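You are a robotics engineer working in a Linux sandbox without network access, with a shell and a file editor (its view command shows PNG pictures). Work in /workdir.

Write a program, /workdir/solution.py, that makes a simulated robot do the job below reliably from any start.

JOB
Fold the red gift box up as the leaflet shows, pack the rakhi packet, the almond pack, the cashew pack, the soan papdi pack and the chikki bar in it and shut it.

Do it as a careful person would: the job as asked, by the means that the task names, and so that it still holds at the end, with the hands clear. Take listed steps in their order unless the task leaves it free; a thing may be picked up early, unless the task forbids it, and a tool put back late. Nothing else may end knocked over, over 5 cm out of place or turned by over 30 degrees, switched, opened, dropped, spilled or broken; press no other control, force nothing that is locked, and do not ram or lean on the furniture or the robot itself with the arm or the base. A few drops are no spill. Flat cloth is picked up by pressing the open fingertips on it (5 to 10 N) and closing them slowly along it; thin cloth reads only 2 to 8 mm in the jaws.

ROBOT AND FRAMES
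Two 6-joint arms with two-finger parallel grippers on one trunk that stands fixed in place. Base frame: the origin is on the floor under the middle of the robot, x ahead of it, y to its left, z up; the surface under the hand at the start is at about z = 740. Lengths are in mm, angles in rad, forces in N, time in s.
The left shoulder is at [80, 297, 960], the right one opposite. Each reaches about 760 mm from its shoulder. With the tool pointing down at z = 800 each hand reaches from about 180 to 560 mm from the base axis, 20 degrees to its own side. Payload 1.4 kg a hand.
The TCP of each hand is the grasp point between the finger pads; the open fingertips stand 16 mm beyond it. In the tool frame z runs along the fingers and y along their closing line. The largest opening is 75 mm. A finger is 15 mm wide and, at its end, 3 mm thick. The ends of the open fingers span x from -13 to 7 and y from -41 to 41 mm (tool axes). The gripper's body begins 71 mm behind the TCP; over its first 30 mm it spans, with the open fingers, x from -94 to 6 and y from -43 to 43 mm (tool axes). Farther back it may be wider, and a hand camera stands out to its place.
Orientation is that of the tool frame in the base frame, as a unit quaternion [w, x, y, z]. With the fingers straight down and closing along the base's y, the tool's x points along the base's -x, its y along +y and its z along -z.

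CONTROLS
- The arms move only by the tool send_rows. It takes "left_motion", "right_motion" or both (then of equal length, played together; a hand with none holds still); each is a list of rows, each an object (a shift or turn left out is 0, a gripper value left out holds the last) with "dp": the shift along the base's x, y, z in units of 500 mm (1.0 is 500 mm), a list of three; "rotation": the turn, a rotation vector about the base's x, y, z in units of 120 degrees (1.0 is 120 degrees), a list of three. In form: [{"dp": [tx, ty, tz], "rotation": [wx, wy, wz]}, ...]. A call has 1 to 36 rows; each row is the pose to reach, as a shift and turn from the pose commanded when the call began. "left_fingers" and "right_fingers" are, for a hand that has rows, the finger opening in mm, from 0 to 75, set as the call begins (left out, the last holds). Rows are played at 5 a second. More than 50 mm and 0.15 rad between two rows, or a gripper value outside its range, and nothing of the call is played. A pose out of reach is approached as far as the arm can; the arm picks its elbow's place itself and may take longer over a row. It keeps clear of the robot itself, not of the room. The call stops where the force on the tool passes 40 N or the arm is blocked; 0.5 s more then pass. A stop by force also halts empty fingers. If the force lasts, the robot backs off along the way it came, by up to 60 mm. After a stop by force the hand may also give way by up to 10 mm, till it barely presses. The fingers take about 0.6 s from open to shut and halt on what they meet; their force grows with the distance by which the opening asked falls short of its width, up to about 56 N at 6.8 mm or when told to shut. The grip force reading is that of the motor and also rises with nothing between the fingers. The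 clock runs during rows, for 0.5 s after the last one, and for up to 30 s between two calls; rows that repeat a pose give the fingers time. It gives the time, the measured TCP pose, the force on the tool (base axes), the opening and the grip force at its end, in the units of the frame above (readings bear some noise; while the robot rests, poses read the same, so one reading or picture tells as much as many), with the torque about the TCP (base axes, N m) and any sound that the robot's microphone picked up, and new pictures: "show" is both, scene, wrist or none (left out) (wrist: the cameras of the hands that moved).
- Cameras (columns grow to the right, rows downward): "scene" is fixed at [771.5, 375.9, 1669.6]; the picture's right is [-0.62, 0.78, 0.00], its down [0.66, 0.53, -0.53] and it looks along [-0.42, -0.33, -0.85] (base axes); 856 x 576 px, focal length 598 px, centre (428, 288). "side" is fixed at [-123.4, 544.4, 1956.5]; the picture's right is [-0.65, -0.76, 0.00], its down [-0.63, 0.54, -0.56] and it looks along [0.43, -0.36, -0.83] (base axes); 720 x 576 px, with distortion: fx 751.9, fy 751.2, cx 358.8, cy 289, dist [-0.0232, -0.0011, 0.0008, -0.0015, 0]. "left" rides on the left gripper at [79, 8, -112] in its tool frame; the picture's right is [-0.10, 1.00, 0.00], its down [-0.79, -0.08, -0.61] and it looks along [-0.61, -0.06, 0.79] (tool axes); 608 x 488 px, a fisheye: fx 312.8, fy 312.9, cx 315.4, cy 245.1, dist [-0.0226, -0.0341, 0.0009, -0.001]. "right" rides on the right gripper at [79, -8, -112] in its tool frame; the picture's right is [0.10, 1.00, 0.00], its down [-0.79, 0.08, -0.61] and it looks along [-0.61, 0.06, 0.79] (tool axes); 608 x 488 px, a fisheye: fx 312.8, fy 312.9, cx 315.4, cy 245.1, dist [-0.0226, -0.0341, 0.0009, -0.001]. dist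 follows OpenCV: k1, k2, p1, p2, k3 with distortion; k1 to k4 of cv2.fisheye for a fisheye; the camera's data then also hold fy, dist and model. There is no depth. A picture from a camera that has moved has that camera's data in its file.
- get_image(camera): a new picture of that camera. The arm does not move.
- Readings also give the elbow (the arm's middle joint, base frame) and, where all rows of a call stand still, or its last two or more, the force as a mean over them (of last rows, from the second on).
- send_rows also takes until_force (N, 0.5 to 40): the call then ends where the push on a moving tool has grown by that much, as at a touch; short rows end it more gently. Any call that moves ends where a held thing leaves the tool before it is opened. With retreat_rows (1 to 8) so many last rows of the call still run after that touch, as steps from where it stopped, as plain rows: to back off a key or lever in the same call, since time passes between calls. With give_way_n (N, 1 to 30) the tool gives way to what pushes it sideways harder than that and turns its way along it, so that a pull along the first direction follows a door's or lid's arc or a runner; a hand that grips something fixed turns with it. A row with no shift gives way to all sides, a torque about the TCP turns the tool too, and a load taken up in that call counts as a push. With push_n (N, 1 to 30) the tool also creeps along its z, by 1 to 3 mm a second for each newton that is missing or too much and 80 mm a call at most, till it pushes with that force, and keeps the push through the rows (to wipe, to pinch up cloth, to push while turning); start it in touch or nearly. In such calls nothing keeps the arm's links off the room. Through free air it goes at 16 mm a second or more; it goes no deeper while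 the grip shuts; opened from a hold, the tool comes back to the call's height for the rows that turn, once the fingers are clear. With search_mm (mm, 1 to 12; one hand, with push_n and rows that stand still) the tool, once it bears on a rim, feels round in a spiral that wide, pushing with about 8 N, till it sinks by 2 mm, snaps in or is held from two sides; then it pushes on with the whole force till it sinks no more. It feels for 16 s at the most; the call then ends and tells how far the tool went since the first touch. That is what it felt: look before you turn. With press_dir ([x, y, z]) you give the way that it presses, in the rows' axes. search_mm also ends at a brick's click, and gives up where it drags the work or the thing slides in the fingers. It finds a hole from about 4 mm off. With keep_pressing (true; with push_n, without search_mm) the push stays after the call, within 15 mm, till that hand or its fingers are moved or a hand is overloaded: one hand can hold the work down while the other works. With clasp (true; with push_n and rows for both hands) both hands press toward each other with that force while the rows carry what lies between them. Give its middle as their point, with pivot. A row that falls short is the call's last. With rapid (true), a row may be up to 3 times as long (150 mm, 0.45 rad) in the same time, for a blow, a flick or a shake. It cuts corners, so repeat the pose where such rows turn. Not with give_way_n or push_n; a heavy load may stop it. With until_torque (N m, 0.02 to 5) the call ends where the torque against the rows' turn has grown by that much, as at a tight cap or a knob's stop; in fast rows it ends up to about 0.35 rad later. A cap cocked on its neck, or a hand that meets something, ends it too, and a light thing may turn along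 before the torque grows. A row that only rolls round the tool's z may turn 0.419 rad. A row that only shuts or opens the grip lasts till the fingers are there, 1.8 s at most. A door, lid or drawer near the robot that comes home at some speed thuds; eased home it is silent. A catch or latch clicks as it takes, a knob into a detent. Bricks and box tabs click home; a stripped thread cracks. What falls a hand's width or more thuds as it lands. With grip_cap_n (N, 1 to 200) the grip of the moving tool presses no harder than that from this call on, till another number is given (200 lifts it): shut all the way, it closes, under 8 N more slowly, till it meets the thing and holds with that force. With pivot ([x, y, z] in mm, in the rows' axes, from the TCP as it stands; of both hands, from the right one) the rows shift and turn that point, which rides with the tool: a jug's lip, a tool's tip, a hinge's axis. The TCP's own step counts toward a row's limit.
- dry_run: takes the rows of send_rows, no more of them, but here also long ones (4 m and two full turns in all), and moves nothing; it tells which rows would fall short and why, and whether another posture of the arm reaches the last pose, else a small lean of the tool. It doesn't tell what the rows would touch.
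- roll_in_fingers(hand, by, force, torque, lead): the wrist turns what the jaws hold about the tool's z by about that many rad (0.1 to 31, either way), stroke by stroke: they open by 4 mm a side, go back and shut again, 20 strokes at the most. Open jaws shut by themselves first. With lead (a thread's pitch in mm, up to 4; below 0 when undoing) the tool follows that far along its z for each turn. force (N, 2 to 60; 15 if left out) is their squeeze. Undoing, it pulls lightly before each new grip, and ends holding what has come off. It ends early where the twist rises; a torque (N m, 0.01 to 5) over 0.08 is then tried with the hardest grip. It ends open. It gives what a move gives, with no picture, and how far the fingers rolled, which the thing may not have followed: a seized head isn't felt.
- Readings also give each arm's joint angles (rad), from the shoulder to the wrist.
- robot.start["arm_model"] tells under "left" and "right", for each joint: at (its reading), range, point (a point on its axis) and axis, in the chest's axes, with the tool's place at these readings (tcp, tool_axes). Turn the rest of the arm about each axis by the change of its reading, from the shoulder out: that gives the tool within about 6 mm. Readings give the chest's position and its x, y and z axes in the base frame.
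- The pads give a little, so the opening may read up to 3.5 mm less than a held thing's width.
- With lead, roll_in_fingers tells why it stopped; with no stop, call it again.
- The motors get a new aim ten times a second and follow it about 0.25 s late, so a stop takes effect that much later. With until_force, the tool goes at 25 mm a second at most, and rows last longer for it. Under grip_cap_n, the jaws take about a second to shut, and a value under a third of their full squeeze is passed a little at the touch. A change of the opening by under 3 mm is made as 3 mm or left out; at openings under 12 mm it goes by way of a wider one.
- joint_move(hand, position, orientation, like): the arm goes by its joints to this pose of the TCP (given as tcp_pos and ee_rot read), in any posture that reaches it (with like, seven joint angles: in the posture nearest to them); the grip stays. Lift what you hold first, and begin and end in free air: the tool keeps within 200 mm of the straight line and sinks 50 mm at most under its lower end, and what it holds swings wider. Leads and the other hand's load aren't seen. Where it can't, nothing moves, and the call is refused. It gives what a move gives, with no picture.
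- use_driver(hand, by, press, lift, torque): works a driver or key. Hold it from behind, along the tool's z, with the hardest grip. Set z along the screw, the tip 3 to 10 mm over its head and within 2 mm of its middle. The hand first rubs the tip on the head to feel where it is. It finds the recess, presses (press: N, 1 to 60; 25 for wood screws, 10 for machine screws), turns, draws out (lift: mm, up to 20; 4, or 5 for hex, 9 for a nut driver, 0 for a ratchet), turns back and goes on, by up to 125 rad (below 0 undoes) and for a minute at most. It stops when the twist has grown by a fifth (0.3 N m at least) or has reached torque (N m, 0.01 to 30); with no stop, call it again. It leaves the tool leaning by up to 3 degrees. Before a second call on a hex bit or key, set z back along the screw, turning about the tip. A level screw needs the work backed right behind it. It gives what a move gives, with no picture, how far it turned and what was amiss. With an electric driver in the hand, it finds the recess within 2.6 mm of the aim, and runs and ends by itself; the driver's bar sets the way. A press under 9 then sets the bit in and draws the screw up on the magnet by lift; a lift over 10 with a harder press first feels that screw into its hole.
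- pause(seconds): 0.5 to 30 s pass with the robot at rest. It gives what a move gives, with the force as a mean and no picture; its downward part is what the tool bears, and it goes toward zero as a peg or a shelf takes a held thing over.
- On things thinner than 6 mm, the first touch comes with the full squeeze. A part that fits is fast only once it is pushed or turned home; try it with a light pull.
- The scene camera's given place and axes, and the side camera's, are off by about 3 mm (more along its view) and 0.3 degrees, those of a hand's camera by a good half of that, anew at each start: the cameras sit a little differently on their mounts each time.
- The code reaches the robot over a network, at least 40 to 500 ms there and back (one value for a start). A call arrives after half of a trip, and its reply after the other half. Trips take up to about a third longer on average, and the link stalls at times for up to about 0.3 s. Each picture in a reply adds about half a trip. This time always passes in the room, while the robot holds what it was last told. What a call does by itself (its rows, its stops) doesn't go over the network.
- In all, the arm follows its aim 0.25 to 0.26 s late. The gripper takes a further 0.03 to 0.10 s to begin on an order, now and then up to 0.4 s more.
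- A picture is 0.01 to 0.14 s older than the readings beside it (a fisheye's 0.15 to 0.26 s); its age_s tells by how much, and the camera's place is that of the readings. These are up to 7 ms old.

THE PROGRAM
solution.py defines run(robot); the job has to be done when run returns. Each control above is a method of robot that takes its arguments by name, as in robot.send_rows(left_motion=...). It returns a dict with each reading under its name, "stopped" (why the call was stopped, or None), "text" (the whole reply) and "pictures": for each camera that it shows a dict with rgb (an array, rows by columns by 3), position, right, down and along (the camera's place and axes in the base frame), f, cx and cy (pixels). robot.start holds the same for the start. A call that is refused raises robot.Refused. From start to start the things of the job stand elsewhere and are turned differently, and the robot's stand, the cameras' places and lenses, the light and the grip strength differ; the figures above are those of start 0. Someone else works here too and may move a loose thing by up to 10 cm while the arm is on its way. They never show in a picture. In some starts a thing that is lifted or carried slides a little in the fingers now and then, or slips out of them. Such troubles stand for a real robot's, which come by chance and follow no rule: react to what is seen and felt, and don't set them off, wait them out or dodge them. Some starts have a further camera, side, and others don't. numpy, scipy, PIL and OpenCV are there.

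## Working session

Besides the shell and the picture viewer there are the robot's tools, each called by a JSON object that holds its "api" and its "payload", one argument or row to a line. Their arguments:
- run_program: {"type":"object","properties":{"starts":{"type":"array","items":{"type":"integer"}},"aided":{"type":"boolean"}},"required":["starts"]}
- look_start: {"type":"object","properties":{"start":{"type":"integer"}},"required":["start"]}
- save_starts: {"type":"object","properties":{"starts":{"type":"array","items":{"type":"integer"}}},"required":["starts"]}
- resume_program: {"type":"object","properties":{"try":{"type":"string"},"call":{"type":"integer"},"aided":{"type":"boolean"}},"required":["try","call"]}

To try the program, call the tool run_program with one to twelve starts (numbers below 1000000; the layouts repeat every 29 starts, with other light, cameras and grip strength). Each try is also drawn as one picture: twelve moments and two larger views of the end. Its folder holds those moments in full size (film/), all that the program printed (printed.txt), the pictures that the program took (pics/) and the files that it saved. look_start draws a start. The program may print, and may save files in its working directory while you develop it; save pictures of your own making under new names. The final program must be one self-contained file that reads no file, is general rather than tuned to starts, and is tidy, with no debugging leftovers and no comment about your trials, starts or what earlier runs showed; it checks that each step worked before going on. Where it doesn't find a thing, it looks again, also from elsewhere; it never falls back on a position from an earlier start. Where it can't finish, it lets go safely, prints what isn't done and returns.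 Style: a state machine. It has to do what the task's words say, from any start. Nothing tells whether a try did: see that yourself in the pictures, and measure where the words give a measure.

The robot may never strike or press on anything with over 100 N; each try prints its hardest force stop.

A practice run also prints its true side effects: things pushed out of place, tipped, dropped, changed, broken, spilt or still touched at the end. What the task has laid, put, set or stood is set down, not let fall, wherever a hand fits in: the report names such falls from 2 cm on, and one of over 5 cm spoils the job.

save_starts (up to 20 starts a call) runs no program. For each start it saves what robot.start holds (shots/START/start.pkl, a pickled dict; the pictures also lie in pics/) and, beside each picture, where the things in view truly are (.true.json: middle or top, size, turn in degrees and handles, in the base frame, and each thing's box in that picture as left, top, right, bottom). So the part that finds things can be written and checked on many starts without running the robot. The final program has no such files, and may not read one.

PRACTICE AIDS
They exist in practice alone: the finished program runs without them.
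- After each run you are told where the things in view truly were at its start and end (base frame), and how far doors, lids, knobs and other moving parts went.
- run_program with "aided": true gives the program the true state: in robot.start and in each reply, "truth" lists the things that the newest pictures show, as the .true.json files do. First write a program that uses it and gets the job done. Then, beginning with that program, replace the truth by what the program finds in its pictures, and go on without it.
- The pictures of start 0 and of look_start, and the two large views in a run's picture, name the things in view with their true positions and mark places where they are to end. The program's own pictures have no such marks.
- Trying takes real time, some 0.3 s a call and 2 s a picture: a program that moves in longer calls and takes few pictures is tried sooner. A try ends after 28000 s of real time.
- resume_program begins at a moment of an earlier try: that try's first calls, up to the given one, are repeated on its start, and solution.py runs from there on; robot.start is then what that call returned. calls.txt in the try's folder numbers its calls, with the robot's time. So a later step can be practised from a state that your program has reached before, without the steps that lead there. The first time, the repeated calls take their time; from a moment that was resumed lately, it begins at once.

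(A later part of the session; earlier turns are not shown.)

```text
truly, at the start (base frame, mm): red gift box middle [525.0, 55.0, 741.0], turned 149.0 degrees; rakhi packet middle [400.0, 338.0, 748.0], turned -105.0 degrees; red gift box inside top [525.0, 53.0, 743.0], turned 149.0 degrees; almond pack middle [651.0, 414.0, 750.0], turned 43.0 degrees; cashew pack middle [538.0, 356.0, 750.0], turned -1.0 degrees; soan papdi pack middle [699.0, 310.0, 750.0], turned 164.0 degrees; chikki bar middle [586.0, -294.0, 748.0], turned 106.0 degrees; red gift box right lid wing middle [308.0, -75.0, 741.0], turned to 0.0 degrees (shut 90.0, open 0.0); red gift box right back ear middle [357.0, 26.0, 741.0], turned to 0.0 degrees (shut 90.0, open 0.0); red gift box lid middle [410.0, -134.0, 741.0], turned to -0.0 degrees (shut 90.0, open 0.0); red gift box right side middle [416.0, 122.0, 741.0], turned to 0.0 degrees (shut 90.0, open 0.0); red gift box right front ear middle [475.0, 218.0, 741.0], turned to -0.0 degrees (shut 90.0, open 0.0); red gift box lid flap middle [356.0, -222.0, 741.0], turned to 0.0 degrees (shut 90.0, open 0.0); red gift box back wall middle [466.0, -42.0, 741.0], turned to -0.0 degrees (shut 90.0, open 0.0); red gift box left lid wing middle [509.0, -198.0, 741.0], turned to 0.0 degrees (shut 90.0, open 0.0); red gift box front wall middle [585.0, 151.0, 741.0], turned to -0.0 degrees (shut 90.0, open 0.0)
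truly, at the end (base frame, mm): red gift box wall top middle [405.0, 137.0, 795.0], turned to 80.8 degrees (shut 90.0, open 0.0); red gift box front wall middle [405.0, 140.0, 768.0], turned to 89.5 degrees (shut 90.0, open 0.0); red gift box inner wall middle [405.0, 133.0, 770.0], turned to 98.4 degrees (shut 90.0, open 0.0); red gift box lid flap middle [405.0, 129.0, 772.0], turned to 87.1 degrees (shut 90.0, open 0.0); red gift box right side middle [305.0, 51.0, 768.0], turned to 89.6 degrees (shut 90.0, open 0.0); red gift box right lid wing middle [311.0, 47.0, 773.0], turned to 93.0 degrees (shut 90.0, open 0.0); red gift box lid middle [407.0, 46.0, 794.0], turned to 92.6 degrees (shut 90.0, open 0.0); red gift box right back ear middle [337.0, -32.0, 768.0], turned to 89.5 degrees (shut 90.0, open 0.0); red gift box back wall middle [409.0, -34.0, 768.0], turned to 87.6 degrees (shut 90.0, open 0.0); red gift box left lid wing middle [502.0, 52.0, 774.0], turned to 95.5 degrees (shut 90.0, open 0.0); red gift box left side middle [509.0, 56.0, 768.0], turned to 89.7 degrees (shut 90.0, open 0.0)
truly, parts that move: red gift box right lid wing turns from 90 (shut) to 0 (open) degrees: 0 at the start, 0 to 172 on the way, 93 at the end; red gift box right back ear turns from 90 (shut) to 0 (open) degrees: 0 at the start, -78.8 to 172 on the way, 89.5 at the end; red gift box lid turns from 90 (shut) to 0 (open) degrees: -0 at the start, -1.3 to 94.2 on the way, 92.6 at the end; red gift box right side turns from 90 (shut) to 0 (open) degrees: 0 at the start, 0 to 161.6 on the way, 89.6 at the end; red gift box right front ear turns from 90 (shut) to 0 (open) degrees: -0 at the start, -78.1 to 166.8 on the way, 89.6 at the end; red gift box lid flap turns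 from 90 (shut) to 0 (open) degrees: 0 at the start, 0 to 153 on the way, 87.1 at the end; red gift box back wall turns from 90 (shut) to 0 (open) degrees: -0 at the start, -4.9 to 90.5 on the way, 87.6 at the end; red gift box left lid wing turns from 90 (shut) to 0 (open) degrees: 0 at the start, 0 to 172 on the way, 95.5 at the end
Trouble: the almond pack is not where it was
The box is folded, packed and shut.

start 1029: the program ran to its end; ended at 914 s after 472 calls; force stops 0; side effects: none; picture: runs/082_start1029/film.png
truly, at the start (base frame, mm): red gift box middle [339.0, -27.0, 741.0], turned -179.0 degrees; rakhi packet middle [287.0, 364.0, 748.0], turned -17.0 degrees; red gift box inside top [339.0, -29.0, 743.0], turned -179.0 degrees; almond pack middle [334.0, 242.0, 750.0], turned -86.0 degrees; cashew pack middle [479.0, 216.0, 750.0], turned 12.0 degrees; soan papdi pack middle [581.0, 119.0, 750.0], turned 133.0 degrees; chikki bar middle [481.0, -364.0, 748.0], turned -125.0 degrees; red gift box back wall middle [340.0, -140.0, 741.0], turned to -0.0 degrees (shut 90.0, open 0.0); red gift box right back ear middle [212.0, -141.0, 741.0], turned to 0.0 degrees (shut 90.0, open 0.0); red gift box inner wall middle [337.0, 145.0, 741.0], turned to -0.0 degrees (shut 90.0, open 0.0); red gift box right side middle [211.0, -28.0, 741.0], turned to 0.0 degrees (shut 90.0, open 0.0); red gift box wall top middle [338.0, 116.0, 741.0], turned to -0.0 degrees (shut 90.0, open 0.0); red gift box lid middle [341.0, -248.0, 741.0], turned to 0.0 degrees (shut 90.0, open 0.0); red gift box left back ear middle [468.0, -138.0, 741.0], turned to 0.0 degrees (shut 90.0, open 0.0); red gift box front wall middle [338.0, 86.0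, 741.0], turned to -0.0 degrees (shut 90.0, open 0.0); red gift box left side middle [467.0, -26.0, 741.0], turned to 0.0 degrees (shut 90.0, open 0.0)
truly, at the end (base frame, mm): red gift box wall top middle [381.0, 133.0, 795.0], turned to 81.5 degrees (shut 90.0, open 0.0); red gift box front wall middle [381.0, 136.0, 768.0], turned to 89.5 degrees (shut 90.0, open 0.0); red gift box inner wall middle [382.0, 129.0, 769.0], turned to 97.6 degrees (shut 90.0, open 0.0); red gift box lid flap middle [382.0, 124.0, 771.0], turned to 86.9 degrees (shut 90.0, open 0.0); red gift box lid middle [385.0, 42.0, 794.0], turned to 92.9 degrees (shut 90.0, open 0.0); red gift box right side middle [284.0, 45.0, 768.0], turned to 89.6 degrees (shut 90.0, open 0.0); red gift box right lid wing middle [289.0, 41.0, 773.0], turned to 92.4 degrees (shut 90.0, open 0.0); red gift box right back ear middle [316.0, -37.0, 768.0], turned to 89.5 degrees (shut 90.0, open 0.0); red gift box back wall middle [389.0, -38.0, 768.0], turned to 87.7 degrees (shut 90.0, open 0.0); red gift box left lid wing middle [481.0, 49.0, 773.0], turned to 94.6 degrees (shut 90.0, open 0.0); red gift box left side middle [487.0, 54.0, 768.0], turned to 89.6 degrees (shut 90.0, open 0.0); gift box leaflet middle [706.0, -195.0, 873.0], turned -87.0 degrees
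truly, parts that move: red gift box back wall turns from 90 (shut) to 0 (open) degrees: -0 at the start, -2.2 to 90.5 on the way, 87.7 at the end; red gift box right back ear turns from 90 (shut) to 0 (open) degrees: 0 at the start, -76.5 to 169.4 on the way, 89.5 at the end; red gift box inner wall turns from 90 (shut) to 0 (open) degrees: -0 at the start, -0.5 to 105.8 on the way, 97.6 at the end; red gift box right side turns from 90 (shut) to 0 (open) degrees: 0 at the start, 0 to 161.5 on the way, 89.6 at the end; red gift box wall top turns from 90 (shut) to 0 (open) degrees: -0 at the start, -0 to 98.1 on the way, 81.5 at the end; red gift box lid turns from 90 (shut) to 0 (open) degrees: 0 at the start, -1.3 to 93.7 on the way, 92.9 at the end; red gift box left back ear turns from 90 (shut) to 0 (open) degrees: 0 at the start, -78 to 166.9 on the way, 86.2 at the end; red gift box front wall turns from 90 (shut) to 0 (open) degrees: -0 at the start, -0.2 to 90.5 on the way, 89.5 at the end
The box is folded, packed and shut.

start 1030: the program ran to its end; ended at 1138 s after 519 calls; force stops 1, the hardest at 40 N; side effects: none; picture: runs/082_start1030/film.png
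truly, at the start (base frame, mm): red gift box middle [422.0, 10.0, 741.0], turned 143.0 degrees; rakhi packet middle [430.0, 448.0, 748.0], turned -167.0 degrees; red gift box inside top [421.0, 9.0, 743.0], turned 143.0 degrees; almond pack middle [316.0, 271.0, 750.0], turned -165.0 degrees; cashew pack middle [550.0, 387.0, 750.0], turned 90.0 degrees; soan papdi pack middle [558.0, 272.0, 750.0], turned 162.0 degrees; chikki bar middle [394.0, -396.0, 748.0], turned -143.0 degrees; red gift box lid flap middle [228.0, -250.0, 741.0], turned to 0.0 degrees (shut 90.0, open 0.0); red gift box left lid wing middle [382.0, -240.0, 741.0], turned to 0.0 degrees (shut 90.0, open 0.0); red gift box right front ear middle [387.0, 177.0, 741.0], turned to -0.0 degrees (shut 90.0, open 0.0); red gift box lid middle [290.0, -167.0, 741.0], turned to -0.0 degrees (shut 90.0, open 0.0); red gift box right side middle [319.0, 87.0, 741.0], turned to 0.0 degrees (shut 90.0, open 0.0); red gift box left back ear middle [457.0, -157.0, 741.0], turned to 0.0 degrees (shut 90.0, open 0.0); red gift box inner wall middle [525.0, 148.0, 741.0], turned to -0.0 degrees (shut 90.0, open 0.0); red gift box wall top middle [508.0, 125.0, 741.0], turned to -0.0 degrees (shut 90.0, open 0.0); red gift box front wall middle [490.0, 101.0, 741.0], turned to -0.0 degrees (shut 90.0, open 0.0)
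truly, at the end (base frame, mm): red gift box wall top middle [385.0, 128.0, 795.0], turned to 81.6 degrees (shut 90.0, open 0.0); red gift box front wall middle [385.0, 131.0, 768.0], turned to 89.5 degrees (shut 90.0, open 0.0); red gift box inner wall middle [385.0, 124.0, 769.0], turned to 97.5 degrees (shut 90.0, open 0.0); red gift box right back ear middle [321.0, -42.0, 768.0], turned to 89.5 degrees (shut 90.0, open 0.0); red gift box lid middle [389.0, 37.0, 792.0], turned to 94.1 degrees (shut 90.0, open 0.0); red gift box right side middle [288.0, 40.0, 768.0], turned to 89.7 degrees (shut 90.0, open 0.0); red gift box right lid wing middle [293.0, 36.0, 771.0], turned to 92.7 degrees (shut 90.0, open 0.0); red gift box back wall middle [393.0, -43.0, 768.0], turned to 87.7 degrees (shut 90.0, open 0.0); red gift box left lid wing middle [484.0, 45.0, 771.0], turned to 95.6 degrees (shut 90.0, open 0.0); red gift box left side middle [491.0, 49.0, 768.0], turned to 89.7 degrees (shut 90.0, open 0.0)
truly, parts that move: red gift box lid flap turns from 90 (shut) to 0 (open) degrees: 0 at the start, 0 to 149.8 on the way, 85.8 at the end; red gift box left lid wing turns from 90 (shut) to 0 (open) degrees: 0 at the start, 0 to 172 on the way, 95.6 at the end; red gift box right front ear turns from 90 (shut) to 0 (open) degrees: -0 at the start, -77.7 to 172 on the way, 89.6 at the end; red gift box lid turns from 90 (shut) to 0 (open) degrees: -0 at the start, -1.6 to 94.4 on the way, 94.1 at the end; red gift box right side turns from 90 (shut) to 0 (open) degrees: 0 at the start, 0 to 161.8 on the way, 89.7 at the end; red gift box left back ear turns from 90 (shut) to 0 (open) degrees: 0 at the start, -59.1 to 165.5 on the way, 86 at the end; red gift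 box inner wall turns from 90 (shut) to 0 (open) degrees: -0 at the start, -0.3 to 110.5 on the way, 97.5 at the end; red gift box wall top turns from 90 (shut) to 0 (open) degrees: -0 at the start, -0 to 97.8 on the way, 81.6 at the end
Trouble: stopped in row 5 (right hand): the force on the tool passed its limit at 40 N (the readings are from after the stop); the commanded pose is now the measured one
The box is folded, packed and shut.

start 1031: the program ran to its end; ended at 1206 s after 575 calls; force stops 0; side effects: none; picture: runs/082_start1031/film.png
truly, at the start (base frame, mm): red gift box middle [359.0, 44.0, 741.0], turned 175.0 degrees; rakhi packet middle [380.0, 415.0, 748.0], turned -87.0 degrees; red gift box inside top [359.0, 42.0, 743.0], turned 175.0 degrees; almond pack middle [274.0, 304.0, 750.0], turned -147.0 degrees; cashew pack middle [496.0, 343.0, 750.0], turned 149.0 degrees; soan papdi pack middle [593.0, 172.0, 750.0], turned -5.0 degrees; chikki bar middle [275.0, -394.0, 748.0], turned 21.0 degrees; red gift box right back ear middle [221.0, -56.0, 741.0], turned to 0.0 degrees (shut 90.0, open 0.0); red gift box back wall middle [348.0, -69.0, 741.0], turned to -0.0 degrees (shut 90.0, open 0.0); red gift box right lid wing middle [221.0, -169.0, 741.0], turned to 0.0 degrees (shut 90.0, open 0.0); red gift box right side middle [232.0, 56.0, 741.0], turned to 0.0 degrees (shut 90.0, open 0.0); red gift box lid middle [338.0, -176.0, 741.0], turned to 0.0 degrees (shut 90.0, open 0.0); red gift box left back ear middle [476.0, -80.0, 741.0], turned to 0.0 degrees (shut 90.0, open 0.0); red gift box left lid wing middle [455.0, -191.0, 741.0], turned to 0.0 degrees (shut 90.0, open 0.0); red gift box lid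 flap middle [328.0, -279.0, 741.0], turned to 0.0 degrees (shut 90.0, open 0.0); red gift box left side middle [487.0, 32.0, 741.0], turned to 0.0 degrees (shut 90.0, open 0.0)
truly, at the end (base frame, mm): red gift box back wall middle [344.0, -105.0, 768.0], turned to 87.8 degrees (shut 90.0, open 0.0); red gift box lid middle [383.0, -35.0, 791.0], turned to 94.5 degrees (shut 90.0, open 0.0); red gift box wall top middle [427.0, 44.0, 795.0], turned to 81.7 degrees (shut 90.0, open 0.0); red gift box left side middle [475.0, -78.0, 768.0], turned to 89.6 degrees (shut 90.0, open 0.0); red gift box front wall middle [429.0, 47.0, 768.0], turned to 89.5 degrees (shut 90.0, open 0.0); red gift box inner wall middle [425.0, 41.0, 769.0], turned to 97.5 degrees (shut 90.0, open 0.0); red gift box right side middle [298.0, 21.0, 768.0], turned to 89.7 degrees (shut 90.0, open 0.0); red gift box right lid wing middle [300.0, 15.0, 771.0], turned to 91.2 degrees (shut 90.0, open 0.0)
truly, parts that move: red gift box right back ear turns from 90 (shut) to 0 (open) degrees: 0 at the start, -78.9 to 168.7 on the way, 89.5 at the end; red gift box back wall turns from 90 (shut) to 0 (open) degrees: -0 at the start, -4.6 to 90.5 on the way, 87.8 at the end; red gift box right lid wing turns from 90 (shut) to 0 (open) degrees: 0 at the start, 0 to 172 on the way, 91.2 at the end; red gift box right side turns from 90 (shut) to 0 (open) degrees: 0 at the start, 0 to 161.7 on the way, 89.7 at the end; red gift box lid turns from 90 (shut) to 0 (open) degrees: 0 at the start, -1.6 to 94.6 on the way, 94.5 at the end; red gift box left back ear turns from 90 (shut) to 0 (open) degrees: 0 at the start, -67.6 to 167.1 on the way, 89.5 at the end; red gift box left lid wing turns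 from 90 (shut) to 0 (open) degrees: 0 at the start, 0 to 172 on the way, 94.6 at the end; red gift box lid flap turns from 90 (shut) to 0 (open) degrees: 0 at the start, 0 to 149.4 on the way, 85.4 at the end
Trouble: the carton does not look as expected
Trouble: the carton does not look as expected
Trouble: the carton does not lie as expected
Trouble: the carton does not lie as expected
Trouble: the carton does not lie as expected
Trouble: the carton does not lie as expected
Trouble: the carton does not lie as expected
Not done: shutting the lid

start 1032: the program ran to its end; ended at 1219 s after 659 calls; force stops 2, the hardest at 40 N; side effects: gift lid is still touched; gift left dust is still touched; gift left side is still touched; picture: runs/082_start1032/film.png
truly, at the start (base frame, mm): red gift box middle [428.0, 186.0, 742.0], turned -160.0 degrees; rakhi packet middle [499.0, 490.0, 748.0], turned 34.0 degrees; red gift box inside top [428.0, 185.0, 743.0], turned -160.0 degrees; almond pack middle [330.0, 349.0, 753.0], turned 174.0 degrees; cashew pack middle [604.0, 381.0, 750.0], turned 168.0 degrees; soan papdi pack middle [320.0, 506.0, 750.0], turned -42.0 degrees; chikki bar middle [504.0, -246.0, 748.0], turned 13.0 degrees; red gift box right back ear middle [345.0, 37.0, 741.0], turned to 0.0 degrees (shut 90.0, open 0.0); red gift box right lid wing middle [393.0, -65.0, 741.0], turned to 0.0 degrees (shut 90.0, open 0.0); red gift box inner wall middle [369.0, 349.0, 741.0], turned to 0.0 degrees (shut 90.0, open 0.0); red gift box right side middle [307.0, 143.0, 741.0], turned to 0.0 degrees (shut 90.0, open 0.0); red gift box wall top middle [379.0, 321.0, 741.0], turned to -0.0 degrees (shut 90.0, open 0.0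); red gift box right front ear middle [269.0, 249.0, 742.0], turned to -0.0 degrees (shut 90.0, open 0.0); red gift box front wall middle [389.0, 293.0, 741.0], turned to -0.0 degrees (shut 90.0, open 0.0); red gift box back wall middle [466.0, 80.0, 741.0], turned to 0.0 degrees (shut 90.0, open 0.0); red gift box lid middle [503.0, -22.0, 741.0], turned to 0.0 degrees (shut 90.0, open 0.0)
truly, at the end (base frame, mm): red gift box middle [286.0, -229.0, 823.0], turned 96.0 degrees; red gift box inside top [284.0, -228.0, 824.0], turned 96.0 degrees; red gift box left side middle [299.0, -300.0, 899.0], turned to 89.1 degrees (shut 90.0, open 0.0); red gift box left lid wing middle [296.0, -272.0, 900.0], turned to 153.7 degrees (shut 90.0, open 0.0); red gift box left back ear middle [214.0, -274.0, 899.0], turned to 89.5 degrees (shut 90.0, open 0.0); red gift box lid middle [287.0, -201.0, 866.0], turned to 93.2 degrees (shut 90.0, open 0.0); red gift box lid flap middle [364.0, -214.0, 832.0], turned to 86.6 degrees (shut 90.0, open 0.0); red gift box inner wall middle [369.0, -215.0, 831.0], turned to 95.9 degrees (shut 90.0, open 0.0); red gift box wall top middle [376.0, -201.0, 851.0], turned to 83.3 degrees (shut 90.0, open 0.0); red gift box front wall middle [375.0, -215.0, 829.0], turned to 89.5 degrees (shut 90.0, open 0.0); red gift box back wall middle [204.0, -213.0, 860.0], turned to 87.8 degrees (shut 90.0, open 0.0); red gift box right lid wing middle [278.0, -130.0, 796.0], turned to 88.3 degrees (shut 90.0, open 0.0); red gift box right side middle [281.0, -130.0, 790.0], turned to 91.4 degrees (shut 90.0, open 0.0)
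truly, parts that move: red gift box right back ear turns from 90 (shut) to 0 (open) degrees: 0 at the start, -77.5 to 171.9 on the way, 89.5 at the end; red gift box right lid wing turns from 90 (shut) to 0 (open) degrees: 0 at the start, 0 to 172 on the way, 88.3 at the end; red gift box inner wall turns from 90 (shut) to 0 (open) degrees: 0 at the start, -0.2 to 110.6 on the way, 95.9 at the end; red gift box right side turns from 90 (shut) to 0 (open) degrees: 0 at the start, 0 to 161.6 on the way, 91.4 at the end; red gift box wall top turns from 90 (shut) to 0 (open) degrees: -0 at the start, -0 to 98 on the way, 83.3 at the end; red gift box right front ear turns from 90 (shut) to 0 (open) degrees: -0 at the start, -78.9 to 170.1 on the way, 89.6 at the end; red gift box front wall turns from 90 (shut) to 0 (open) degrees: -0 at the start, -0.2 to 90.5 on the way, 89.5 at the end; red gift box back wall turns from 90 (shut) to 0 (open) degrees: 0 at the start, -3 to 90.5 on the way, 87.8 at the end
Trouble: stopped in row 4 (right hand): the force on the tool passed its limit at 40 N (the readings are from after the stop); the commanded pose is now the measured one
Trouble: the carton does not lie as expected
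Trouble: the carton does not lie as expected
Trouble: the carton does not lie as expected
Trouble: the carton does not lie as expected
Trouble: the carton does not lie as expected
Trouble: the carton does not lie as expected
Not done: shutting the lid

start 1033: the program ran to its end; ended at 910 s after 427 calls; force stops 0; side effects: none; picture: runs/082_start1033/film.png
truly, at the start (base frame, mm): red gift box middle [460.0, -51.0, 741.0], turned -169.0 degrees; rakhi packet middle [398.0, 199.0, 748.0], turned -179.0 degrees; red gift box inside top [461.0, -53.0, 743.0], turned -169.0 degrees; almond pack middle [379.0, 289.0, 750.0], turned -143.0 degrees; cashew pack middle [535.0, 354.0, 750.0], turned 107.0 degrees; soan papdi pack middle [624.0, 193.0, 750.0], turned -156.0 degrees; chikki bar middle [324.0, -489.0, 748.0], turned -173.0 degrees; red gift box right lid wing middle [389.0, -295.0, 741.0], turned to 0.0 degrees (shut 90.0, open 0.0); red gift box lid flap middle [524.0, -370.0, 741.0], turned to 0.0 degrees (shut 90.0, open 0.0); red gift box lid middle [504.0, -268.0, 741.0], turned to 0.0 degrees (shut 90.0, open 0.0); red gift box right back ear middle [357.0, -187.0, 741.0], turned to 0.0 degrees (shut 90.0, open 0.0); red gift box back wall middle [483.0, -162.0, 741.0], turned to -0.0 degrees (shut 90.0, open 0.0); red gift box left lid wing middle [620.0, -249.0, 741.0], turned to 0.0 degrees (shut 90.0, open 0.0)
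truly, at the end (base frame, mm): red gift box wall top middle [379.0, 130.0, 795.0], turned to 81.4 degrees (shut 90.0, open 0.0); red gift box front wall middle [379.0, 133.0, 768.0], turned to 89.5 degrees (shut 90.0, open 0.0); red gift box inner wall middle [379.0, 126.0, 769.0], turned to 97.7 degrees (shut 90.0, open 0.0); red gift box right side middle [281.0, 42.0, 768.0], turned to 89.7 degrees (shut 90.0, open 0.0); red gift box lid middle [383.0, 39.0, 792.0], turned to 94.3 degrees (shut 90.0, open 0.0); red gift box right lid wing middle [287.0, 38.0, 771.0], turned to 92.9 degrees (shut 90.0, open 0.0); red gift box right back ear middle [314.0, -40.0, 768.0], turned to 89.5 degrees (shut 90.0, open 0.0); red gift box back wall middle [387.0, -41.0, 768.0], turned to 87.8 degrees (shut 90.0, open 0.0); red gift box left lid wing middle [478.0, 46.0, 771.0], turned to 95.6 degrees (shut 90.0, open 0.0); red gift box left side middle [484.0, 51.0, 768.0], turned to 89.7 degrees (shut 90.0, open 0.0)
truly, parts that move: red gift box right lid wing turns from 90 (shut) to 0 (open) degrees: 0 at the start, 0 to 172 on the way, 92.9 at the end; red gift box lid flap turns from 90 (shut) to 0 (open) degrees: 0 at the start, 0 to 149.3 on the way, 85.6 at the end; red gift box lid turns from 90 (shut) to 0 (open) degrees: 0 at the start, -1.2 to 94.5 on the way, 94.3 at the end; red gift box right back ear turns from 90 (shut) to 0 (open) degrees: 0 at the start, -78 to 172 on the way, 89.5 at the end; red gift box back wall turns from 90 (shut) to 0 (open) degrees: -0 at the start, -2.3 to 90.5 on the way, 87.8 at the end; red gift box left lid wing turns from 90 (shut) to 0 (open) degrees: 0 at the start, 0 to 172 on the way, 95.6 at the end; red gift box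 inner wall turns from 90 (shut) to 0 (open) degrees: -0 at the start, -0.5 to 109.2 on the way, 97.7 at the end; red gift box wall top turns from 90 (shut) to 0 (open) degrees: -0 at the start, -0 to 98.3 on the way, 81.4 at the end
The box is folded, packed and shut.
```

```bash
cd /workdir/runs; for s in 1026 1031 1032; do echo == $s; n=$(grep -n "CK SHUT" 082_start$s/out.txt | head -1 | cut -d: -f1); tail -n +$((n-3)) 082_start$s/out.txt | cut -c1-260 | head -48; done
```

```text
== 1026
495   scan wing+ 90 -> wing+=90 0.0
495   scan wing- 90 -> wing-=80 0.0
495   scan flap 90 -> flap=90 0.0
495 CK SHUT [387.  46.] 4 front=88 top=88 inner=89 back=91 lid=89 flap=90 side+=90 fore+=89 aft+=85 wing+=90 side-=90 fore-=89 aft-=86 wing-=90
495 t=936 SLIDE THE CARTON  right score 0.85 at [102. -31.  30.] z [-0.04, 0.41, -0.91] x [0.1, -0.9, -0.4] 
496 see right 9/25 LOW [2.1 0.2] -179.9 top=88/81 inner=89/98 lid=89/92 wing-=90/95
497 see scene 20/28  [2.1 0.3] -179.9 top=88/81 inner=89/98 lid=89/92 wing-=90/95
498 see side 62/64  [2.1 0.3] -179.9 top=88/81 inner=89/98 lid=89/92 wing-=90/95
499 see right 9/23 LOW [2.1 0.3] -179.9 top=88/81 inner=89/98 lid=89/92 wing-=90/95
500 see scene 20/28  [2.1 0.3] -179.9 top=88/81 inner=89/98 lid=89/92 wing-=90/95
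501 see side 61/63  [2.1 0.3] -179.9 top=88/81 inner=89/98 lid=89/92 wing-=90/95
501    settle right [-1.3  0.9  1. ] [ 0.2 -1.1  1.9 -1.4 -0.2  0.2]
503   pinch [ 12.6 -18.3  32.9] aim [  0.1 -30.   12. ] w 0.0 g 16.2 F [-0.  1.  4.] tr 33 0.08 side+=90 [392.0, 48.0, 741.0] -175.0 
504    settle right [-2.4  1.8 -3.7] [ 0.3  0.5 -0.1 -0.  -0.1  0.2]
505    settle right [ 1.8 -0.3  1.8] [-0.2 -0.2 -0.1  0.   0.2 -0.2]
506   dragged [  93.6 -132.5   15.6] aim [  92.3 -132.2   15.4] w 0.0 g 16.4 F [-1. -0. -1.] tr 2 0.00 front=90 top=81 inner=98 back=87 lid=90 flap=89 side+=90 wing+=92 side-=91 fore-=90 aft-=90 wing-=95 [376.0, 44.0, 741.0] 178.0 
507 predicted [374.9 -62.5] -2.317142621859537
508 see right 6/34 LOW None None top=88/81 inner=89/98 wing-=90/95
509 see scene 32/72 LOW None None top=88/81 inner=89/98 wing-=90/95
510 see side 28/67 LOW None None top=88/81 inner=89/98 wing-=90/95
510 SECOND LOOK 0.4
510 find_carton [66, 128, 137]
510   scan wing+ 90 -> wing+=80 0.014
510   scan wing- 90 -> wing-=90 0.0
510   scan flap 90 -> flap=45 0.037
510 CK SHUT [374.  50.] 3 front=88 top=88 inner=89 back=90 lid=89 flap=90 side+=89 fore+=89 aft+=85 wing+=90 side-=90 fore-=89 aft-=86 wing-=90
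510 t=962 SLIDE THE CARTON  right score 1.27 at [102. -31.  30.] z [-0.04, 0.4, -0.91] x [0.0, -0.9, -0.4] 
511 see right 34/65 LOW None None top=88/81 inner=89/98 wing-=90/95
512 see scene 20/26  None None top=88/81 inner=89/98 wing-=90/95
513 see side 48/63  None None top=88/81 inner=89/98 wing-=90/95
514 see right 12/43 LOW None None top=88/81 inner=89/98 wing-=90/95
515 see scene 20/28  None None top=88/81 inner=89/98 wing-=90/95
516 see side 47/59  None None top=88/81 inner=89/98 wing-=90/95
516 TROUBLE the carton does not lie as expected 
516 CK SHUT [379.  47.] 0 front=88 top=88 inner=89 back=90 lid=89 flap=90 side+=88 fore+=89 aft+=85 wing+=90 side-=90 fore-=89 aft-=86 wing-=90
523 see left 45/49  [ 2.8 -1.2] -177.9 top=88/81 inner=89/98 aft+=85/90 aft-=86/90 wing-=90/95
524 see left 34/50  None None top=88/81 inner=89/98 aft-=86/90 wing-=90/95
525 see left 59/66  [ 2.6 -1. ] -178.1 top=88/81 inner=89/98 aft+=86/90 aft-=86/90 wing-=90/95
526 see right 33/48  [ 1.7 -0.5] -178.3 top=88/81 inner=89/98 aft+=86/90 wing-=90/95
527 see right 40/52  [ 1.9 -0.7] -178.4 top=88/81 inner=89/98 aft+=86/90 wing-=90/95
528 see right 46/50  [ 1.6 -0.4] -178.5 top=88/81 inner=89/98 aft+=86/90 wing-=90/95
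529 see scene 39/47  [ 1.8 -0.3] -178.6 top=88/81 inner=89/98 aft+=86/90 wing-=90/95
530 see side 65/69  [1.5 0.1] -178.6 top=88/81 inner=89/98 wing-=90/95
530   scan back 90 -> back=95 0.013
530   scan lid 89 -> lid=89 0.0
530   scan back 90 -> back=95 0.013
530   scan lid 89 -> lid=89 0.0
530 CK SHUT [378.  44.] -1 front=87 top=88 inner=89 back=90 lid=89 flap=90 side+=88 fore+=89 aft+=86 wing+=90 side-=89 fore-=89 aft-=86 wing-=90
== 1031
452   scan wing- 90 -> wing-=90 0.0
452   scan flap 32 -> flap=35 0.005
452 TROUBLE the carton does not look as expected 
452 CK SHUT [392.  56.] -88 front=87 top=89 inner=90 back=86 lid=92 flap=32 side+=90 fore+=88 aft+=88 wing+=90 side-=89 fore-=89 aft-=88 wing-=90
457 see left 37/65 LOW [5.9 6.8] 90.4 top=89/82 inner=90/98 back=84/88 flap=32/86 wing-=90/95
458 see left 6/12 LOW None None top=89/82 inner=90/98 back=84/88 flap=32/86 wing-=90/95
459 see left 19/29  None None top=89/82 inner=90/98 back=84/88 flap=33/86 wing-=90/95
460 see right 39/97 LOW None None top=89/82 inner=90/98 back=84/88 flap=33/86 wing-=90/95
461 see right 3/32 LOW None None top=89/82 inner=90/98 back=84/88 flap=33/86 wing-=90/95
462 see right 9/17 LOW [  8.9 -13.2] 90.7 top=89/82 inner=90/98 back=84/88 flap=33/86 wing-=90/95
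463 see scene 0/12 LOW [  8.9 -13.2] 90.7 top=89/82 inner=90/98 back=84/88 flap=33/86 wing-=90/95
464 see side 22/41 LOW [  8.9 -13.2] 90.7 top=89/82 inner=90/98 back=84/88 flap=33/86 wing-=90/95
464 find_carton [135, 230, 128]
464   scan back 85 -> back=90 lid=90 0.025
464   scan lid 93 -> lid=93 0.0
464   scan back 85 -> back=90 lid=90 0.025
464   scan lid 93 -> lid=93 0.0
464 CK SHUT [388.  48.] 2 front=89 top=89 inner=90 back=85 lid=93 flap=38 side+=92 fore+=84 aft+=88 wing+=90 side-=89 fore-=89 aft-=88 wing-=90
464 t=972 SLIDE THE CARTON  right score 1.02 at [101. -31.  30.] z [0.01, 0.41, -0.91] x [0.0, -0.9, -0.4] 
465 see right 52/84 LOW [-3.3 -1.2] 179.8 top=89/82 inner=90/98 flap=38/86 wing-=90/95
466 see scene 9/10  [-3.7 -1.7] 180.0 top=89/82 inner=90/98 flap=38/86 wing-=90/95
467 see side 18/23  [-3.8 -2.1] -180.0 top=89/82 inner=90/98 flap=38/86 wing-=90/95
468 see right 55/85 LOW [-3.8 -2.1] -180.0 top=89/82 inner=90/98 flap=38/86 wing-=90/95
469 see scene 9/10  [-3.8 -2.1] -179.9 top=89/82 inner=90/98 flap=38/86 wing-=90/95
470 see side 18/23  [-3.8 -2.1] -179.9 top=90/82 inner=90/98 flap=38/86 wing-=90/95
470    settle right [ 1.5 -0.2  1.9] [-0.1  0.2 -0.8  0.5 -0.1 -0. ]
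471    settle right [ 0.4 -0.5 -2.2] [-0.1  0.2  0.2 -0.3  0.1 -0.1]
474   pinch [  7.6 -19.8  45.1] aim [ -0.3 -30.   12. ] w 0.0 g 3.3 F [-2. -3.  9.] tr 43 0.07 side+=90 aft+=90 [399.0, 52.0, 741.0] -176.0 
475    settle right [22.9 35.1 33.3] [ 1.1 -2.4 -1.7 -4.2  3.9  0.1]
476    settle right [21.7 31.8 30.5] [ 0.6 -2.3 -1.2 -4.3  4.5 -0.2]
477   dragged [118.  -99.7  45.3] aim [  96.3 -129.9   15.4] w 0.0 g 2.6 F [-2.  4. 13.] tr 104 0.32 front=90 top=82 inner=98 back=88 lid=93 flap=87 side+=90 aft+=90 wing+=91 side-=91 fore-=90 aft-=90 wing-=95 [425.0, 9.0, 741.0] 165.0 
478 predicted [413.9 -37.9] -1.6900797017505778
479 see right 9/94 LOW None None top=90/82 inner=90/98 flap=38/85 wing-=90/95
480 see scene 9/39 LOW None None top=90/82 inner=90/98 flap=38/85 wing-=90/95
481 see side 4/14 LOW None None top=90/82 inner=90/98 flap=38/85 wing-=90/95
481 SECOND LOOK 0.17
481 find_carton [22, 2, 39]
481   scan wing+ 90 -> wing+=30 0.256
481   scan wing- 90 -> wing-=90 0.0
481   scan flap 38 -> flap=60 0.034
481 SECOND LOOK 0.29
481 find_carton [44, 95, 112]
481   scan wing+ 30 -> wing+=65 0.472
481   scan wing- 90 -> wing-=90 0.0
481   scan flap 39 -> flap=39 0.0
481 TROUBLE the carton does not look as expected 
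481 CK SHUT [385. -22.] -30 front=89 top=89 inner=90 back=85 lid=94 flap=39 side+=89 fore+=84 aft+=87 wing+=67 side-=89 fore-=89 aft-=88 wing-=90
489 see left 84/109  [-1.3  4.9] 179.4 top=89/82 inner=90/98 flap=39/85 wing+=67/91 wing-=90/95
== 1032
471   scan wing+ 90 -> wing+=90 0.0
471   scan wing- 90 -> wing-=90 0.0
471   scan flap 90 -> flap=90 0.0
471 CK SHUT [385.  48.] 2 front=89 top=89 inner=90 back=90 lid=89 flap=90 side+=90 fore+=87 aft+=88 wing+=90 side-=90 fore-=90 aft-=86 wing-=90
471 t=885 SLIDE THE CARTON  left score 1.08 at [-101.   -1.   29.] z [-0.0, -0.0, -1.0] x [-0.0, 1.0, 0.0] 
472 see left 27/36  [0.4 1.8] -179.4 top=89/83 inner=90/96 lid=89/93 wing-=90/94
473 see left 27/37  [0.4 1.7] -179.3 top=90/83 inner=90/96 lid=89/93 wing-=90/94
473    settle left [ 0.3  0.4 -1.5] [ 0.2 -0.6  1.1 -1.3 -0.4  0.4]
475   pinch [-13.1   1.3  45.6] aim [-0.  0. 12.] w 28.4 g 17.1 F [ 3. -1. 20.] tr 41 0.09 side-=90 [385.0, 47.0, 741.0] -178.0 
476    settle left [ 4.8 41.5 35.8] [ 1.  -3.8  0.4  9.7  6.1 -0.9]
477    settle left [-2.4 33.3 36.7] [ 0.  -3.7 -0.3 10.   4.5  0.2]
478   dragged [-103.8  -56.3   49.2] aim [-102.8  -89.3   13.4] w 0.0 g 19.6 F [ 1.  4. 23.] tr 70 0.16 front=90 top=83 inner=96 back=88 lid=94 flap=85 side+=91 fore+=90 aft+=90 wing+=93 side-=90 wing-=94 [389.0, 3.0, 741.0] -178.0 
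479 predicted [352.4  -6.6] -1.3502582023098593
480 see left 5/51 LOW None None top=90/83 inner=90/96 lid=89/94 flap=90/85 wing-=90/94
481 see scene 45/51  None None top=90/83 inner=90/96 lid=89/94 flap=90/85 side-=94/90 wing-=90/94
482 see side 69/72  None None top=90/83 inner=90/96 lid=89/94 flap=90/85 fore+=85/90 side-=93/90 wing-=90/94
482 SECOND LOOK 0.69
482 find_carton [119, 51, 82]
482   scan wing+ 90 -> wing+=90 0.0
482   scan wing- 90 -> wing-=90 0.0
482   scan flap 90 -> flap=35 0.041
482 CK SHUT [387.  -6.] 3 front=89 top=90 inner=90 back=90 lid=89 flap=90 side+=90 fore+=84 aft+=88 wing+=90 side-=93 fore-=90 aft-=86 wing-=90
482 t=911 SLIDE THE CARTON  left score 1.19 at [-100.   -0.   29.] z [-0.06, -0.0, -1.0] x [-0.1, 1.0, 0.0] 
483 see left 25/27  [-2.  -6.1] -178.9 top=90/83 inner=90/96 lid=89/94 flap=90/85 fore+=84/90 side-=93/90 wing-=90/94
484 see left 29/37  [-2.1 -4.8] -179.0 top=90/83 inner=90/96 lid=90/94 flap=90/85 fore+=84/90 side-=93/90 wing-=90/94
484    settle left [ 0.8  1.9 -0.8] [ 0.3 -0.6  1.2 -0.9 -0.1  0.3]
485    settle left [-0.6 -0.4 -0.2] [-0.  -0.6  0.9 -0.9 -0.2  0.1]
487   pinch [-12.9   4.6  47.4] aim [-0.7  0.  12. ] w 28.4 g 16.1 F [ 1. -1. 16.] tr 43 0.09 side-=90 [389.0, -6.0, 741.0] -176.0 
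488    settle left [ 4.9 27.7 37. ] [ 0.6 -3.8 -0.5  8.2  4.7 -0.7]
489    settle left [ 2.3 25.8 36. ] [ 0.2 -3.4 -0.9  8.5  4.6 -0.5]
490   dragged [-98.4 -10.5  48.6] aim [-101.5  -35.3   13.4] w 13.0 g 14.7 F [ 1.  2. 23.] tr 69 0.13 front=90 top=83 inner=96 back=88 lid=95 flap=85 side+=92 fore+=90 aft+=90 wing+=93 side-=90 wing-=94 [389.0, -6.0, 741.0] -176.0 
491 predicted [366.6 -19. ] -0.07794672500964946
492 see left 5/49 LOW None None top=90/83 inner=90/96 lid=90/94 flap=90/85 fore+=84/90 side-=93/90 wing-=90/94
493 see scene 31/43  None None top=90/83 inner=90/96 lid=90/94 flap=90/85 fore+=84/90 side-=95/90 wing-=90/94
494 see side 68/69  None None top=90/83 inner=90/96 lid=90/94 flap=90/85 fore+=83/90 wing-=90/94
494 SECOND LOOK 0.65
494 find_carton [104, 101, 45]
494   scan wing+ 90 -> wing+=90 0.0
494   scan wing- 90 -> wing-=90 0.0
494   scan flap 90 -> flap=35 0.015
494 CK SHUT [380. -13.] 4 front=89 top=90 inner=90 back=90 lid=90 flap=90 side+=90 fore+=82 aft+=88 wing+=90 side-=93 fore-=90 aft-=86 wing-=90
494 t=936 SLIDE THE CARTON  right score 1.26 at [101.  -1.  30.] z [-0.03, 0.41, -0.91] x [0.1, -0.9, -0.4] 
496 see right 0/44 LOW [-5.5 -2.6] 178.5 top=90/83 inner=90/96 lid=90/94 flap=90/85 aft-=86/90 wing-=90/94
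497 see scene 35/39  [-5.5 -2.6] 178.5 top=90/83 inner=90/96 lid=90/94 flap=90/85 side-=93/90 aft-=86/90 wing-=90/94
498 see side 16/16  [-5.5 -2.5] 178.5 top=90/83 inner=90/96 lid=90/94 flap=90/85 side-=93/90 wing-=90/94
498 TROUBLE the carton does not lie as expected 
498 CK SHUT [381. -12.] 4 front=89 top=90 inner=90 back=90 lid=90 flap=90 side+=90 fore+=81 aft+=88 wing+=90 side-=93 fore-=90 aft-=86 wing-=90
505 see left 42/60  [-4.3 -1.9] 179.9 top=90/83 inner=90/96 lid=90/94 flap=90/85 wing-=90/94
```

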